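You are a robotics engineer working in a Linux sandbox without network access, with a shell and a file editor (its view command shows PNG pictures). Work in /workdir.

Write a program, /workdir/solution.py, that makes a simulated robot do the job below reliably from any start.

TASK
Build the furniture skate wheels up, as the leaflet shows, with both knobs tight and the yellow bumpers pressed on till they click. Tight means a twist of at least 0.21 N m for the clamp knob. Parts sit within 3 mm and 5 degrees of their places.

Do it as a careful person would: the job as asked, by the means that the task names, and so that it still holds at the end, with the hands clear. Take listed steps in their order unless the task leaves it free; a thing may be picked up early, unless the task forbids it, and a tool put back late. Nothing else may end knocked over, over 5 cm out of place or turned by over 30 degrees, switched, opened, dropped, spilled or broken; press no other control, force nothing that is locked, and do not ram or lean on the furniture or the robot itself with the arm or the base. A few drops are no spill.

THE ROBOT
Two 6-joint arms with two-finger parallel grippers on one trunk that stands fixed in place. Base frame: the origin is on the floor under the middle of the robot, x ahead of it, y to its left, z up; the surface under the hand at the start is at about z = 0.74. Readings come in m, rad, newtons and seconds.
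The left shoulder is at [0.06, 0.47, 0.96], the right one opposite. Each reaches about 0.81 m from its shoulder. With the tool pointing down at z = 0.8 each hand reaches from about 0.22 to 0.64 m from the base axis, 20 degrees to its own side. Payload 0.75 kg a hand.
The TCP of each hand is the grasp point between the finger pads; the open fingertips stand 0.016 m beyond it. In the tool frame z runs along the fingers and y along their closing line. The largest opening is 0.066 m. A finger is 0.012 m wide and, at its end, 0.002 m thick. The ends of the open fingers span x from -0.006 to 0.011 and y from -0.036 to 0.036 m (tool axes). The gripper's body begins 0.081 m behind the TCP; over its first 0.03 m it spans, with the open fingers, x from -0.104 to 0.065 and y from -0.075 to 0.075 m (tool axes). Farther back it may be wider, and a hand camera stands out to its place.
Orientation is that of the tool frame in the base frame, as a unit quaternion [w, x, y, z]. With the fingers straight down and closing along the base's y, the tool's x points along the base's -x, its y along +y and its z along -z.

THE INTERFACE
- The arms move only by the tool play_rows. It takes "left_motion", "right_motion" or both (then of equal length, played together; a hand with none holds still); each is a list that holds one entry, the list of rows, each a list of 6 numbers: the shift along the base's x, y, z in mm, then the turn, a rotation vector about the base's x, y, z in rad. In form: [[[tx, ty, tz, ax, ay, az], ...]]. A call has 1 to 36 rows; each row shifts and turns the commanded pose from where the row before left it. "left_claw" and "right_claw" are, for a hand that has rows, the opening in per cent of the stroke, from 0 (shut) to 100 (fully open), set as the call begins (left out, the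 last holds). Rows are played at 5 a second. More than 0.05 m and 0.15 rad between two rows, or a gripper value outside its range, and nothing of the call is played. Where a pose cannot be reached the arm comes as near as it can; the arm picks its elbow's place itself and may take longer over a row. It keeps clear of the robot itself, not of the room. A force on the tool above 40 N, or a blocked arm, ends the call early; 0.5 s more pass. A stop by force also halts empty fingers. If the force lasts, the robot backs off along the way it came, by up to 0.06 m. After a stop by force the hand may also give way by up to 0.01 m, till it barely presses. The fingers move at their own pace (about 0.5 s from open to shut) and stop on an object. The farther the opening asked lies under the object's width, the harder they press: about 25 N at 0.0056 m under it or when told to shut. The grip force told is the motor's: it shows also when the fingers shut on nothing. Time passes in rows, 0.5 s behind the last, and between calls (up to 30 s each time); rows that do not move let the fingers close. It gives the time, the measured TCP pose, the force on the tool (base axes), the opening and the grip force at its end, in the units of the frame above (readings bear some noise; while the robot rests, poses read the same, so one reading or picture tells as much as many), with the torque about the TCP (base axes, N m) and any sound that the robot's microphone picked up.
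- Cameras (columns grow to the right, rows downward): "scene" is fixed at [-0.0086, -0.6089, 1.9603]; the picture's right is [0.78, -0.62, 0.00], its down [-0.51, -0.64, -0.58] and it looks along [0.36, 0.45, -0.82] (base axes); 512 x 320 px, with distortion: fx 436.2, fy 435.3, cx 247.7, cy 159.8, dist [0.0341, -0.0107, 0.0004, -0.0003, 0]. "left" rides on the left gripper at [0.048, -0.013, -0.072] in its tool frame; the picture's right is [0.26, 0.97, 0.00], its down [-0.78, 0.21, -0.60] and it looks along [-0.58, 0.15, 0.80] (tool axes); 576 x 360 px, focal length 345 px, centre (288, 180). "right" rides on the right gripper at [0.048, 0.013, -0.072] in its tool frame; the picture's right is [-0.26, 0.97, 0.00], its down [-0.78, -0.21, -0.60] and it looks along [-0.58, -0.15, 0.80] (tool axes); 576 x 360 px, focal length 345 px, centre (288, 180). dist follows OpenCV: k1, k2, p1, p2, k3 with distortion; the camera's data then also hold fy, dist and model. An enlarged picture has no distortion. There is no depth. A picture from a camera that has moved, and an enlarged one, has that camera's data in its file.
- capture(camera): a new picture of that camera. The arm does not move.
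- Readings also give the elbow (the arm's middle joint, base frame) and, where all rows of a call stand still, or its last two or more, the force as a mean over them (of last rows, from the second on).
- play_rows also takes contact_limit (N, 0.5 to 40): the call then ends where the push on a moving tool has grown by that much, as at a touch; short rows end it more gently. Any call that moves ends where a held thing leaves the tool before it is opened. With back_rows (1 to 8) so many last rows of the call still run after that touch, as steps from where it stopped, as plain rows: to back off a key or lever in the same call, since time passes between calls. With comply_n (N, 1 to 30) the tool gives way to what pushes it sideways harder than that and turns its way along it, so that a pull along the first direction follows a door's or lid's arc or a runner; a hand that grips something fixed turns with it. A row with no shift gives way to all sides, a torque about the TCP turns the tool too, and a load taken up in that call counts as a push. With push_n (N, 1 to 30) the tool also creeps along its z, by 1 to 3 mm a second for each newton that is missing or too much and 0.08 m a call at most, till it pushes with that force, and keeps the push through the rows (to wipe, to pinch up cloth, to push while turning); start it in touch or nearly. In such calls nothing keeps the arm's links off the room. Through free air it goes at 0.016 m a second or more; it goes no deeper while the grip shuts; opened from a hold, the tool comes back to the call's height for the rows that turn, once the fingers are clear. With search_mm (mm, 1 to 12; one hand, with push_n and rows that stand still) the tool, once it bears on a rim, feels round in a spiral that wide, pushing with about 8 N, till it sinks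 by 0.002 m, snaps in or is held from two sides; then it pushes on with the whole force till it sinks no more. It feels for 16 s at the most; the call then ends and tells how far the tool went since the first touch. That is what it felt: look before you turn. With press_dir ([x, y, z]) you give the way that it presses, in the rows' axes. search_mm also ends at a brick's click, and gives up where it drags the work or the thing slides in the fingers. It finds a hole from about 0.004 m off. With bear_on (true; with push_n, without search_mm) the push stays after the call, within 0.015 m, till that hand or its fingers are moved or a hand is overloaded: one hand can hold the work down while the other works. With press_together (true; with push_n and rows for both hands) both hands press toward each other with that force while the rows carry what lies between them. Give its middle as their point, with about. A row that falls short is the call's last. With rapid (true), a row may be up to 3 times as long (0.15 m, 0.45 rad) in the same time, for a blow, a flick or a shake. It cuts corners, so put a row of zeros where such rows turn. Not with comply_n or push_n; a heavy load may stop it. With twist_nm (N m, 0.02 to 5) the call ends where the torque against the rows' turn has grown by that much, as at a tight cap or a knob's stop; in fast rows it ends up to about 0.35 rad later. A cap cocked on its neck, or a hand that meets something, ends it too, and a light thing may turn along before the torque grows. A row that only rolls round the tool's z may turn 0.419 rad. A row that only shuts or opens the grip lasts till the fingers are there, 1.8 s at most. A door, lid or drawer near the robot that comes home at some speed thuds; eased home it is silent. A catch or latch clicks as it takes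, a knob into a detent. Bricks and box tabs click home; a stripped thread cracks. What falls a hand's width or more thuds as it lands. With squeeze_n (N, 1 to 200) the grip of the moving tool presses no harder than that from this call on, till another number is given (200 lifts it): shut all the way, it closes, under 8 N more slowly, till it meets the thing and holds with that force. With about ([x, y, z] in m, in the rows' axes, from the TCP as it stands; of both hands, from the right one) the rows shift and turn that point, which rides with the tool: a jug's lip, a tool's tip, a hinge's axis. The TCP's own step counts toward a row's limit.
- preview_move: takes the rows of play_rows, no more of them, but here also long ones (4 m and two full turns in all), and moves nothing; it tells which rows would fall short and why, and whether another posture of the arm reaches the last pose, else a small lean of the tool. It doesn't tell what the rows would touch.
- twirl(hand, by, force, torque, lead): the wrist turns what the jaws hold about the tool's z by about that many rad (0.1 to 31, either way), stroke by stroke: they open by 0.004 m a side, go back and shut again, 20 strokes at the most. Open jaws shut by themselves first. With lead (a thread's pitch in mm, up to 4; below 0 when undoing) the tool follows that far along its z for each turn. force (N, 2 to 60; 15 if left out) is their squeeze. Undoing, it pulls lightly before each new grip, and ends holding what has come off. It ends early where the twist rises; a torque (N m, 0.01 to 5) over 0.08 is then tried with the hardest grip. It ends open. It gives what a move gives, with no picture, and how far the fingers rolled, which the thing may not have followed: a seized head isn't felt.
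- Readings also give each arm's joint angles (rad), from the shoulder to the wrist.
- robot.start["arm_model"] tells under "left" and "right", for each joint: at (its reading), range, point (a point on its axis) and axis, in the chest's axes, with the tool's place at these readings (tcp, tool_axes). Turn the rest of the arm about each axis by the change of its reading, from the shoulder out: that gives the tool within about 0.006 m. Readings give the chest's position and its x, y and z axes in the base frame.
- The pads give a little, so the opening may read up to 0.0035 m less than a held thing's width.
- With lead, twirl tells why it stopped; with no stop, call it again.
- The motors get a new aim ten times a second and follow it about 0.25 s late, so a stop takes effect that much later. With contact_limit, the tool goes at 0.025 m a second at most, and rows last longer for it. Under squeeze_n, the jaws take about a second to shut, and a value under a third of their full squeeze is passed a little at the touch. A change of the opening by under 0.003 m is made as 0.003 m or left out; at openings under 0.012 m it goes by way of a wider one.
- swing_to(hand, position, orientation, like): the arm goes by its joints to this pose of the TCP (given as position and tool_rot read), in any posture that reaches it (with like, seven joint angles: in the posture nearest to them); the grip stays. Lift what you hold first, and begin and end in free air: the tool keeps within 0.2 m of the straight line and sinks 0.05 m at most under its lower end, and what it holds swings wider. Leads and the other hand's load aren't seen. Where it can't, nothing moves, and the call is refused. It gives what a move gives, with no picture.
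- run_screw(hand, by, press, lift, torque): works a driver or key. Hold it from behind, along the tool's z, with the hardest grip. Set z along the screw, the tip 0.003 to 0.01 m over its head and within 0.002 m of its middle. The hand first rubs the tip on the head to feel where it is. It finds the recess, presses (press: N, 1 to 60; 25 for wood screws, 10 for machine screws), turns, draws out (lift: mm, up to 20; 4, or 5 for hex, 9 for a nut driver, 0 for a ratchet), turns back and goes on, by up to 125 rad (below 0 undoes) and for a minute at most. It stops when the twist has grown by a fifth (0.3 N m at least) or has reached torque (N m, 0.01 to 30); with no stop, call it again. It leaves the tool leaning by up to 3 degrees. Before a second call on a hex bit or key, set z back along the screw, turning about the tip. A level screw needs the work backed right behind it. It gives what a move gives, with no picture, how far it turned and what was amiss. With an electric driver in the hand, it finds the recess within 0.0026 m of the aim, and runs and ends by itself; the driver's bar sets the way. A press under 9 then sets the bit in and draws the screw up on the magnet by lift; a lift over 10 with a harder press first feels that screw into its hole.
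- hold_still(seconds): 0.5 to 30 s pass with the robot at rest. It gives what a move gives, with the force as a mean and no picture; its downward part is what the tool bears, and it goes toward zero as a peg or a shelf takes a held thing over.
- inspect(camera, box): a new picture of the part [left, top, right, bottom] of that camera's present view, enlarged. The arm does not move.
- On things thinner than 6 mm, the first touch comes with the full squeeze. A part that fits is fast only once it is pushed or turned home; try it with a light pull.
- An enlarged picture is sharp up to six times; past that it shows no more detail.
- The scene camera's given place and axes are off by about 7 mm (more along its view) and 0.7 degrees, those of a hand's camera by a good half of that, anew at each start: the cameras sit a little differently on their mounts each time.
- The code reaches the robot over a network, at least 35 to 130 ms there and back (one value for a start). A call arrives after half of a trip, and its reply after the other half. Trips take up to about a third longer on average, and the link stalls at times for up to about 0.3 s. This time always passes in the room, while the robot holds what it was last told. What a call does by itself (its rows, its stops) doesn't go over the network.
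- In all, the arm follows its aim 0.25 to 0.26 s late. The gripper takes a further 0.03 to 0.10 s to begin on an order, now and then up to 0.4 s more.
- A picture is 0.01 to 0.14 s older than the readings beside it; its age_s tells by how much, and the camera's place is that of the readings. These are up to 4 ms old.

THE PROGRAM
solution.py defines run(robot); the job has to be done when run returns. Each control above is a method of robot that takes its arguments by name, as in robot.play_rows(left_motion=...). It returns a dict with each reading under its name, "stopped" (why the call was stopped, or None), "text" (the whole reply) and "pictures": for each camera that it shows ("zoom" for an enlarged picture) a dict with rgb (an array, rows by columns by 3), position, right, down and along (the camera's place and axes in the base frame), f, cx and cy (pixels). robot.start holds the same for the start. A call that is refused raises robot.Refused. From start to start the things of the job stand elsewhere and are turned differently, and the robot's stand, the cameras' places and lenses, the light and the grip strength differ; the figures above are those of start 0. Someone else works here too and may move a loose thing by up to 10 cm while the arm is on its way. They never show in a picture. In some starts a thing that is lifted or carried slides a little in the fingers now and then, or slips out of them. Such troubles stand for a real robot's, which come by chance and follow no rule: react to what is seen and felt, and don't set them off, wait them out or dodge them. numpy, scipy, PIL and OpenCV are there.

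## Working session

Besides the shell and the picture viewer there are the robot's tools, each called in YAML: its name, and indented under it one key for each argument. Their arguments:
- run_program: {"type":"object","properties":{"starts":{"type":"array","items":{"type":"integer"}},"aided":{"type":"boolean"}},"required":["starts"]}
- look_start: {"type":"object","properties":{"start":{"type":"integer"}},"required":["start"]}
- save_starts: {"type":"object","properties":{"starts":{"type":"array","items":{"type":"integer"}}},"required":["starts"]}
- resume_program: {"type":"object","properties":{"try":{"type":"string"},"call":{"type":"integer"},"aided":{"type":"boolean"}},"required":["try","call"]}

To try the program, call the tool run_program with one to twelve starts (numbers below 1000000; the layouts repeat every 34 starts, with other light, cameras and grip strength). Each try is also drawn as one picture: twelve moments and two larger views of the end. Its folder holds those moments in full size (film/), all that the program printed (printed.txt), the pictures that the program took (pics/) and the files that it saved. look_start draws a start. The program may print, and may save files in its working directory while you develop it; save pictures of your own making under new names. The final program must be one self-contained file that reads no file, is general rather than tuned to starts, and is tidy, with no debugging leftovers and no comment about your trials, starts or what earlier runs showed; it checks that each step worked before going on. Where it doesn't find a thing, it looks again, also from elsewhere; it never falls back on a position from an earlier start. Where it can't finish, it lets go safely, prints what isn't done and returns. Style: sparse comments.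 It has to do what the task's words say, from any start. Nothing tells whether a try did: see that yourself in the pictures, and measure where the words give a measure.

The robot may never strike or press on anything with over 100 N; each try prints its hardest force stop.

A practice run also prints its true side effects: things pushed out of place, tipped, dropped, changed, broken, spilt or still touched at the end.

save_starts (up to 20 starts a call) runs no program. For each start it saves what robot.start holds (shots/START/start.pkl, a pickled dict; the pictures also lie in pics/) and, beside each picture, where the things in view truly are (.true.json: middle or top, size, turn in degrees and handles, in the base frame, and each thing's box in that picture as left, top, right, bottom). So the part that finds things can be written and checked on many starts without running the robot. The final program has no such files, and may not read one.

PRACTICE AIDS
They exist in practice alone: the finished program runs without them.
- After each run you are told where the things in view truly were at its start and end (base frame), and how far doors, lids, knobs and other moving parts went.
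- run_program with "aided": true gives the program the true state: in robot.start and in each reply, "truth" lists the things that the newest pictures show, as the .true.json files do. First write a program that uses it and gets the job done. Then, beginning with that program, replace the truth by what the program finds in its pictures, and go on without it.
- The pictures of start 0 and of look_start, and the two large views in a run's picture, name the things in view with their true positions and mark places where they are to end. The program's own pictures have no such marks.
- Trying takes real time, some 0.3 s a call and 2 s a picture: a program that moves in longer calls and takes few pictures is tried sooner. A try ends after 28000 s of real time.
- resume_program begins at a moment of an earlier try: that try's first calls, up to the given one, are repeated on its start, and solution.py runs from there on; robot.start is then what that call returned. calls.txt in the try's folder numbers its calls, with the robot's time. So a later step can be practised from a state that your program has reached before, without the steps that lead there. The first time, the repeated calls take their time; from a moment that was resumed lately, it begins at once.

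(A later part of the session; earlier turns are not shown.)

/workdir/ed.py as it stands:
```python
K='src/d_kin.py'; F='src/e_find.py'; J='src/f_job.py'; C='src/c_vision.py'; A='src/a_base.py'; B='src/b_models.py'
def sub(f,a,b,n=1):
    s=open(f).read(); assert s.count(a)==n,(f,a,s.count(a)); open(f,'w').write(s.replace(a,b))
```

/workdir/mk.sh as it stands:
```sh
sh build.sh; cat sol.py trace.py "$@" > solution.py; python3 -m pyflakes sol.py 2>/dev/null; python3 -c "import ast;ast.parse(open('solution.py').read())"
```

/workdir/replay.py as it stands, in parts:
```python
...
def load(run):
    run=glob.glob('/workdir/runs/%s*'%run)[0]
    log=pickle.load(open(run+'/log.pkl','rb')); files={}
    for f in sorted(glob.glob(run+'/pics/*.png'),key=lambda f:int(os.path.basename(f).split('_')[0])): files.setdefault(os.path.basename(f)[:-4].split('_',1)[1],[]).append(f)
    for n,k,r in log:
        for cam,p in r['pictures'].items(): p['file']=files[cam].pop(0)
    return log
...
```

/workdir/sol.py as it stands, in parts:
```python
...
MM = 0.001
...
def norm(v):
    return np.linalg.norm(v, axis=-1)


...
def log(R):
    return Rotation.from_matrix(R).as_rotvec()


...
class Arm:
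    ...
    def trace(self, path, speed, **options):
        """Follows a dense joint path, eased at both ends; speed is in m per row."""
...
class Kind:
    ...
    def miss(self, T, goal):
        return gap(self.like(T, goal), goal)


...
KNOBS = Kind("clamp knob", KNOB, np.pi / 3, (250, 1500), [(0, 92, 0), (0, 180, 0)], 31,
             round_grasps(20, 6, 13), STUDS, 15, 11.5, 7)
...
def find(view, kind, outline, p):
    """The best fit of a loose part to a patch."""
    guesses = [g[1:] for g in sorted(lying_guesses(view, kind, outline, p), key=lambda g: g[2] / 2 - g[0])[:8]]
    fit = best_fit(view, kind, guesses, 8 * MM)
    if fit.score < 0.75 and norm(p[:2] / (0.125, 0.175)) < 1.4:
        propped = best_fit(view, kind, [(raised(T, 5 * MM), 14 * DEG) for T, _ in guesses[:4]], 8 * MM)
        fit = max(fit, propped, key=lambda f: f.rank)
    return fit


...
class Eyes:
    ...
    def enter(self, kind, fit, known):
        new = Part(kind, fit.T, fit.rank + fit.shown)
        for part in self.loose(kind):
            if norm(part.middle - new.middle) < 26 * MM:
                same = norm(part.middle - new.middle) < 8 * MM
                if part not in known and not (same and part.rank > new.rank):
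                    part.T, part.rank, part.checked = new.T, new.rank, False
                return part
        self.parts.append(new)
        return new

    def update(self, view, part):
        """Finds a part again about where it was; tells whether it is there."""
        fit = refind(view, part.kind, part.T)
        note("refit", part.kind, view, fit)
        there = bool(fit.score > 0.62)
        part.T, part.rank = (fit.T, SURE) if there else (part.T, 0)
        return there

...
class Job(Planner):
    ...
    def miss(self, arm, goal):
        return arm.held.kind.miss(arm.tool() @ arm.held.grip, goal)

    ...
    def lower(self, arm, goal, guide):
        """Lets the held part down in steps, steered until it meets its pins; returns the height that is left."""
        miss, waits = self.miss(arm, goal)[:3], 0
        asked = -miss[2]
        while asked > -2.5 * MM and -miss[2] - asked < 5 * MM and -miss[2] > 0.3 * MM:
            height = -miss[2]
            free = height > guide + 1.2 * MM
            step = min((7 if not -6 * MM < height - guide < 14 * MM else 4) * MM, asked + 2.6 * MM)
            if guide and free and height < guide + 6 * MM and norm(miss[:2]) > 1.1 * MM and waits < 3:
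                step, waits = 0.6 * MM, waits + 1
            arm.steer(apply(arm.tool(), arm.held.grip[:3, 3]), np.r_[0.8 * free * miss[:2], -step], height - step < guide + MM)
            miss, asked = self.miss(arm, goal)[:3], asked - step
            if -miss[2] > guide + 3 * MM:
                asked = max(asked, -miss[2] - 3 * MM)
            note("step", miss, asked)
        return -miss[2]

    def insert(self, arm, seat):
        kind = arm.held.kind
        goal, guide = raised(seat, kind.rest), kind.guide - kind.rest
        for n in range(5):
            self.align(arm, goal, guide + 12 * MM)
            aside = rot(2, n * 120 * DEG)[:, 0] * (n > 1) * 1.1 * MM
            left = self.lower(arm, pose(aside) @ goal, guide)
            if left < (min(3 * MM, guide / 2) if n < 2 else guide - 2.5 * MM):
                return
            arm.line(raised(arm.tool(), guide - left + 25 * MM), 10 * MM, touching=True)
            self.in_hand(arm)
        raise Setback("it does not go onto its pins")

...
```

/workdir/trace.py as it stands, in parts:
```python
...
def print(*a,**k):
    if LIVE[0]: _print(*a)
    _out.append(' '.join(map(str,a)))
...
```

```bash
cd /workdir && cat trace.py | head -120; cat tt.sh; ls runs | tail -12
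```

```text
# ---- dev tracing
import pickle, traceback, time as _time
np.set_printoptions(precision=1, suppress=True, linewidth=200)
MAXPICS=400
_S=np.array([1000,1000,1000,1/DEG,1/DEG,1/DEG]); HOOK=[]; _R=[None]
def _f(v): return '['+' '.join('%.1f'%x for x in v)+']'
_out=[]; _print=print; LIVE=[False]
def print(*a,**k):
    if LIVE[0]: _print(*a)
    _out.append(' '.join(map(str,a)))
def note(what,*a):
    try: _note(what,*a)
    except Exception as e: print('note failed',what,repr(e))
    for h in HOOK: h(what,*a)
def _note(what,*a):
    t='%3d %5.1f '%(len(_R[0].log)-1,_R[0].time)
    if what=='look':
        arm,view,fit=a; print(t+'look',arm.side,'share %.2f n %.0f'%(fit.share,fit.count),'x',_f(fit.x*_S),'sd',_f(np.sqrt(np.diag(fit.cov))*_S))
    elif what in('found','refit','held'):
        kind,view,fit=a
        if what!='found' or fit.score>0.45: print(t+'  '+what,kind.name,'sc %.2f n %.0f shown %.2f'%(fit.score,fit.count,fit.shown),'at',_f(fit.T[:3,3]*1000),'yaw %.0f lean %.1f'%(yaw_of(fit.T)/DEG,lean_of(fit.T)/DEG),'x',_f(fit.x*_S))
    elif what=='studied':
        kind,ss,fit=a; tr=[l[2] for l in _R[0].log if l[0]=='capture'][-1].get('truth',[])
        print(t+'STUDY',kind.name,len(ss),*(['rank %.2f n %.0f'%(fit.rank,fit.count),'at',_f(fit.T[:3,3]*1000),'yaw %.0f lean %.1f'%(yaw_of(fit.T)/DEG,lean_of(fit.T)/DEG),'afloat %.1f'%(kind.afloat(fit.T)*1000)] if fit else []),[(x['centre'],x['tilt']) for x in tr if x['name'].endswith(kind.name) and (x['tilt']>2 or x['centre'][2]>0.8)])
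    elif what=='plan':
        kind,seat,(cost,arm,part,goal,first,last)=a
        d=lambda T:'lean %.0f q %s'%(np.arccos(-T[2,2])/DEG,(arm.joints(T)/DEG).round().astype(int))
        print(t+'PLAN',kind.name,_f(seat[:3,3]*1000),arm.side,'cost %.1f'%cost,'from',_f(part.T[:3,3]*1000),'STAGE '+_f(goal[:3,3]*1000) if goal is not seat else '',d(part.T@first),'->',d(goal@last))
    elif len(a)==2 and isinstance(a[0],Arm):
        arm,T=a; rep=[l[2] for l in _R[0].log if 'time' in l[2]][-1]; print(t+'  '+what,'miss',_f(gap(arm.tool(),T)*_S),'F',rep[arm.side+'_force'],'M',rep[arm.side+'_wrist_torque'],'w %.1f'%(arm.width*1000),'tq %.2f'%arm.torque)
    elif what=='step': print(t+'  step',_f(a[0]*1000),'asked %.1f'%(a[1]*1000))
    elif what=='hover': print(t+'  part off',_f(a[0]*_S))
    else: print(t+'  '+what,*a)
class Recorder:
    def __init__(s,robot): s._r=robot; s.start=robot.start; s.Refused=robot.Refused; s.log=[('start',{},s._strip(robot.start))]; s.time=robot.start.get('time',0); _R[0]=s
    def _strip(s,r): return dict(r,pictures={k:{a:b for a,b in p.items() if a!='rgb'} for k,p in r.get('pictures',{}).items()})
    def __getattr__(s,name):
        def call(**k):
            if sum(l[0]=='capture' for l in s.log)>MAXPICS: raise RuntimeError('dev cap')
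            r=getattr(s._r,name)(**k); s.log.append((name,k,s._strip(r))); s.time=r.get('time',s.time)
            odd=[l for l in r['text'].split('\n') if l and not l.startswith(('left_','right_','time','chest','left joints','right joints','taken','stops so far','stopped in')) and 'times; it' not in l]
            if odd or r['stopped']: print('%3d !'%(len(s.log)-1),(r['stopped'] or '')[:70],odd)
            return r
        return call
_run=run
def run(robot):
    rec=Recorder(robot); LIVE[0]=hasattr(type(robot),'replay')
    try: (globals().get('experiment') or _run)(rec)
    except Exception: print(traceback.format_exc())
    finally:
        if not LIVE[0]:
            pickle.dump(rec.log,open('log.pkl','wb')); open('trace.txt','w').write('\n'.join(_out)+'\n')
            for l in [l for l in _out if l[:1].isalpha()][-6:]: _print(l[-200:])
        _print('calls %d pics %d time %.0f cpu %.0f'%(len(rec.log),sum(l[0]=='capture' for l in rec.log),rec.time,_time.process_time()))
awk -v a=$2 -v b=$3 '($1+0>=a && $1+0<=b && $1~/^[0-9]/)||(p&&$1!~/^[0-9]/){print;p=1;next}{p=0}' runs/$1/trace.txt | grep -v "${5:-zzzz}" | cut -c1-${4:-170}; echo
021_start66
021_start67
022_start68
022_start69
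022_start78
022_start83
022_start86
022_start88
022_start93
022_start96
022_start97
022_start99
```

```bash
cd /workdir && sh tt.sh 022_start96 870 935 170 | head -70
```

```text
870 1442.9 look left share 0.80 n 176 x [-1.0 1.1 0.5 -0.2 -0.5 -0.3] sd [0.2 0.3 0.2 0.2 0.1 0.1]
870 1442.9   held bumper sc 0.97 n 69 shown 0.88 at [84.6 135.0 37.2] yaw 1 lean 2.8 x [0.5 -0.8 -1.4 0.3 1.2 0.3]
873 1446.4 look left share 0.86 n 163 x [-0.7 1.3 0.6 -0.1 -0.3 -0.4] sd [0.2 0.2 0.2 0.2 0.1 0.1]
873 1446.4   held bumper sc 0.97 n 69 shown 0.94 at [85.0 138.0 22.1] yaw 1 lean 0.7 x [0.0 0.1 0.4 0.2 0.2 0.2]
873 1446.4   part off [2.0 -1.0 2.4 -0.3 -0.7 0.0]
874 1447.7   step [0.3 -1.3 -13.2] asked 15.1
875 1448.6   step [-0.7 -0.6 -14.1] asked 14.5
876 1449.6   step [-1.5 0.7 -13.1] asked 10.5
877 1450.5   step [-0.4 0.9 -11.8] asked 9.9
878 1451.5   step [0.6 0.6 -7.9] asked 5.9
879 1452.5   step [0.3 0.5 -6.1] asked 1.9
880 1453.4   step [0.6 -0.5 1.0] asked -2.1
881 1455.2   press 12 
882 !  ['heard: snap']
882 1457.0   press 18 snap
886 1461.9 look left share 0.83 n 313 x [-0.3 0.5 0.4 -0.1 -0.3 -0.1] sd [0.2 0.2 0.2 0.2 0.1 0.1]
886 1461.9   refit bumper sc 0.99 n 70 shown 1.00 at [86.8 137.4 -0.1] yaw 2 lean 0.5 x [-1.2 1.3 1.3 0.2 0.4 0.6]
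886 1461.9 PLAN bumper [-87.0 137.0 0.0] left cost 1.6 from [-44.5 228.4 -1.2]  lean 16 q [ -29   54   58   11   78 -115] -> lean 50 q [-16  50  79 -60  65 -57]
888 1464.6 look left share 0.97 n 213 x [-0.2 2.0 -0.1 -0.3 0.1 0.3] sd [0.5 0.3 0.8 0.1 0.1 0.1]
888 1464.6   refit bumper sc 0.87 n 42 shown 1.00 at [-50.2 228.1 -6.4] yaw -86 lean 67.5 x [-4.9 -0.4 -5.4 1.1 -6.3 7.6]
888 1464.6   face 0.7508327878600435 1.2530303
888 1464.6 PLAN bumper [-87.0 137.0 0.0] left cost 1.6 from [-50.2 228.1 -6.4]  lean 18 q [ -30   51   64   14   72 -128] -> lean 50 q [-16  50  79 -60  65 -57]
890 1466.8 look left share 1.00 n 91 x [-0.2 0.1 0.3 0.0 -0.0 -0.0] sd [0.9 1.4 0.9 0.2 0.2 0.2]
890 1466.8   refit bumper sc 0.68 n 42 shown 1.00 at [-49.8 233.2 -15.4] yaw -91 lean 63.2 x [-0.4 5.5 -8.3 -4.3 -0.5 -5.1]
890 1466.8   face 0.9062536144702364 1.191458
895 1472.8   eased miss [-0.5 1.7 -1.0 1.0 0.9 0.0] F [1.6, -1.7, 4.7] M [0.09, 0.28, 0.16] w 52.7 tq 0.13
896 1474.2   width 0.0316
899 1479.0 look left share 0.58 n 186 x [-0.6 0.7 -0.8 -0.5 0.4 0.1] sd [0.1 0.3 0.2 0.2 0.1 0.1]
899 1479.0   held bumper sc 0.77 n 62 shown 0.90 at [-85.5 134.5 52.1] yaw -105 lean 6.5 x [-0.1 0.0 5.7 -7.1 -2.4 1.3]
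901 1481.6 look left share 0.69 n 169 x [-0.4 0.9 0.0 -0.3 0.3 0.4] sd [0.2 0.2 0.2 0.2 0.1 0.1]
901 1481.6   held bumper sc 0.83 n 57 shown 0.90 at [-88.3 135.8 23.6] yaw -105 lean 2.3 x [-0.0 -0.1 -0.2 -2.2 -0.1 0.6]
901 1481.6   part off [1.3 1.2 0.9 2.3 -0.1 -0.0]
902 1482.8   step [0.4 1.2 -19.2] asked 16.6
903 1483.7   step [-0.1 1.8 -19.0] asked 16.0
904 1484.7   step [-0.7 1.9 -18.7] asked 15.7
905 1485.7   step [-1.2 2.0 -18.4] asked 15.4
906 1486.6   step [-2.0 2.8 -18.4] asked 15.4
907 1487.6   step [-2.5 2.8 -18.4] asked 15.4
908 1488.7   step [-2.5 2.6 -18.3] asked 15.3
909 1489.6   step [-2.3 -1.9 -15.3] asked 12.3
910 1490.6   step [-3.3 -16.2 3.3] asked 11.7
911 1492.4   press 12 
912 1494.1   press 18 
913 1495.9   press 24 
914 ! stopped in row 5 (left hand): the force on the tool passed its limit a []
918 1502.0 look left share 0.93 n 102 x [-0.1 -0.3 -0.0 0.0 0.4 0.1] sd [0.4 0.6 0.8 0.4 0.3 0.2]
918 1502.0   refit bumper sc 0.00 n 2 shown 1.00 at [-80.4 164.9 0.0] yaw -105 lean 0.0 x [-0.7 2.1 0.0 -0.0 -0.0 0.0]
918 1502.0   found bumper sc 1.00 n 69 shown 1.00 at [-79.5 175.7 -14.2] yaw 2 lean 17.7 x [2.4 1.9 1.3 -17.7 -0.7 2.3]
918 1502.0 PLAN bumper [-87.0 137.0 0.0] left cost 0.5 from [-79.5 175.7 -14.2]  lean 27 q [-19  39  92 -41  41 -99] -> lean 10 q [-29  45  72 -14  61 -99]
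920 1505.4 look left share 1.00 n 101 x [0.1 0.6 -0.2 -0.1 0.4 0.2] sd [0.4 0.6 0.8 0.4 0.4 0.2]
920 1505.4   refit bumper sc 0.99 n 67 shown 1.00 at [-79.3 175.7 -13.8] yaw 1 lean 17.3 x [0.2 -0.1 0.4 0.4 -0.4 -0.9]
920 1505.4   face 0.9768250419846631 0.18372093
bumper: it lies otherwise than it seemed
921 1507.2 PLAN bumper [-87.0 137.0 0.0] left cost 6.0 from [-79.7 181.7 5.4] STAGE [-57.1 309.6 -3.5] lean 27 q [ -40   45   81   29   57 -122] -> lean 50 q [  3  53  75
923 1516.4 look left share 0.88 n 219 x [0.2 1.1 0.4 -0.1 -0.0 0.1] sd [0.2 0.2 0.3 0.1 0.1 0.1]
923 1516.4   refit bumper sc 0.97 n 68 shown 1.00 at [-79.6 180.9 4.5] yaw -2 lean 161.3 x [-0.3 -1.0 -0.8 -1.4 0.6 -4.8]
925 1519.1   eased miss [0.9 0.1 -0.1 0.2 0.1 0.1] F [-1.0, 0.7, 4.0] M [0.14, 0.2, 0.12] w 53.0 tq 0.07
926 1520.1   width 0.0317
929 1525.2 look left share 1.00 n 30 x [-0.4 -0.0 0.3 0.0 0.2 0.0] sd [1.1 1.4 1.2 0.4 0.4 0.4]
929 1525.2   held bumper sc 0.97 n 81 shown 0.90 at [-55.7 305.6 36.1] yaw -45 lean 88.6 x [-0.3 -0.9 -0.9 -0.2 0.3 0.6]
931 1528.5   step [-1.9 0.2 -8.0] asked 7.2
932 1529.5   step [-0.2 0.4 -3.6] asked 3.2
933 1530.4   step [-0.2 0.3 -0.9] asked -0.8
934 1531.4   step [0.0 0.4 -0.3] asked -2.6
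```

```bash
cd /workdir && cat > t9.py <<'E'
import pickle,sys,glob,re,numpy as np
F=[]
for d in sorted(glob.glob('runs/02[0-9]_*')):
    try: log=pickle.load(open(d+'/log.pkl','rb'))
    except Exception: continue
    kind=None
    for l in open(d+'/trace.txt'):
        m=re.match(r'\s*(\d+)\s+\S+ PLAN (\w+)',l)
        if m: kind=m[2]; stage='STAGE' in l
        m=re.match(r'\s*(\d+)\s+\S+\s+step \[(\S+) (\S+) (\S+)\] asked (\S+)',l)
        if m:
            n=int(m[1]); k=log[n][1]; side='left' if 'left_motion' in k else 'right'
            F.append((d[5:],n,kind,stage,float(m[4]),float(m[5]),log[n][2][side+'_force'][2],np.hypot(float(m[2]),float(m[3]))))
f=np.array([x[6] for x in F]); print(len(f),np.percentile(f,[5,50,90,99,99.9]))
for x in F:
    if x[6]>14: print(x)
E
python3 t9.py | head -60
```

```text
2309 [ 1.5     3.4     6.9    11.092  19.8144]
('021_start52', 250, 'keeper', False, -21.2, 13.7, 15.7, np.float64(0.9899494936611665))
('022_start78', 124, 'keeper', False, -20.9, 12.1, 14.8, np.float64(1.5620499351813308))
('022_start96', 905, 'bumper', False, -18.4, 15.4, 16.1, np.float64(2.33238075793812))
('022_start96', 906, 'bumper', False, -18.4, 15.4, 17.6, np.float64(3.4409301068170506))
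('022_start96', 907, 'bumper', False, -18.4, 15.4, 20.8, np.float64(3.753664875824692))
('022_start96', 908, 'bumper', False, -18.3, 15.3, 22.2, np.float64(3.606937759374287))
('022_start96', 909, 'bumper', False, -15.3, 12.3, 22.9, np.float64(2.9832867780352594))
```

```bash
cd /workdir && cp -r src src_old6 && cat > e9.py <<'E'
from ed import *
sub(J,'''                same = norm(part.middle - new.middle) < 8 * MM
                if part not in known and not (same and part.rank > new.rank):
''','''                moved = norm(part.middle - new.middle) > 8 * MM and fit.shown > 0.95 and fit.score > 0.9
                if part not in known and (moved or new.rank >= part.rank):
''')
sub(F,"    if fit.score < 0.75 and norm(p[:2] / (0.125, 0.175)) < 1.4:\n","    if fit.score < 0.75 and (abs(p[:2]) < np.add((0.119, 0.169), kind.radius)).all():\n")
sub(J,"there = bool(fit.score > 0.62)","there = bool(fit.score > (0.62 if part.kind is KNOBS else 0.75))")
sub(J,"while asked > -2.5 * MM and -miss[2] - asked < 5 * MM and -miss[2] > 0.3 * MM:","while asked > -2.5 * MM and 0.3 * MM < -miss[2] < asked + 5 * MM and not arm.bearing:")
sub(J,"            if left < (min(3 * MM, guide / 2) if n < 2 else guide - 2.5 * MM):\n","            if left < (min(3 * MM, guide / 2) if n < 2 else guide - 2.5 * MM) and norm(self.miss(arm, goal)[:2]) < 7 * MM:\n")
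E
python3 e9.py && sh mk.sh && cat simrun.sh && python3 - <<'E'
import glob,re,numpy as np
L=[]
for d in sorted(glob.glob('/workdir/runs/02[0-9]_*')):
    last=None;kind=None
    for l in open(d+'/trace.txt'):
        m=re.match(r'\s*(\d+)\s+\S+ PLAN (\w+)',l)
        if m: kind=m[2]
        m=re.match(r'\s*(\d+)\s+\S+\s+step \[(\S+) (\S+) (\S+)\] asked (\S+)',l)
        if m: last=(d[-12:],int(m[1]),kind,np.hypot(float(m[2]),float(m[3])),float(m[4]))
        elif last: L.append(last); last=None
print(len(L),np.percentile([x[3] for x in L],[50,90,99]))
print([x for x in L if x[3]>3.5])
E
```

```text
# simrun.sh "1" "4 slip:castor" ...
for a in "$@"; do echo "$a"; done | OMP_NUM_THREADS=1 OPENBLAS_NUM_THREADS=1 xargs -P2 -I{} sh -c 'python3 sim.py {} > v/sim$(echo {} | cut -d" " -f1).txt 2>&1'
for a in "$@"; do grep -E '^[a-zA-Z*]' v/sim${a%% *}.txt | uniq -c | tail -12 | cut -c1-110; done
368 [0.76157731 1.97053258 4.20198346]
[('/020_start48', 72, 'castor', np.float64(3.9217343102255158), -6.6), ('/020_start48', 230, 'clamp', np.float64(3.6878177829171546), -4.1), ('/020_start49', 221, 'clamp', np.float64(4.177319714841085), -4.8), ('/021_start54', 674, 'bumper', np.float64(3.9115214431215892), -5.5), ('/021_start59', 129, 'keeper', np.float64(4.440720662234904), -22.5), ('/021_start62', 161, 'keeper', np.float64(3.9824615503479754), -22.8), ('/021_start66', 178, 'clamp', np.float64(4.382921400162226), -3.3), ('/022_start83', 172, 'clamp', np.float64(4.25205832509386), -4.0), ('/022_start96', 910, 'bumper', np.float64(16.532694880145826), 3.3), ('/022_start97', 540, 'clamp', np.float64(3.9408120990476063), -4.3)]
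```

```bash
cd /workdir && time sh simrun.sh "5 slip:castor" "11" "18" "31"
```

```text
      1 ** slip
      1 castor: it left the tool
      1 The skate is built.
      1 calls 544 pics 70 time 814 cpu 71
      1 RESULT 5 ++++++++++++ calls 542
      1 The skate is built.
      1 calls 752 pics 70 time 1010 cpu 84
      1 RESULT 11 ++++++++++++ calls 751
      1 The skate is built.
      1 calls 554 pics 66 time 827 cpu 70
      1 RESULT 18 ++++++++++++ calls 553
      1 The skate is built.
      1 calls 528 pics 66 time 801 cpu 68
      1 RESULT 31 ++++++++++++ calls 527
real	2m35.552s
user	4m29.556s
sys	0m23.768s
```

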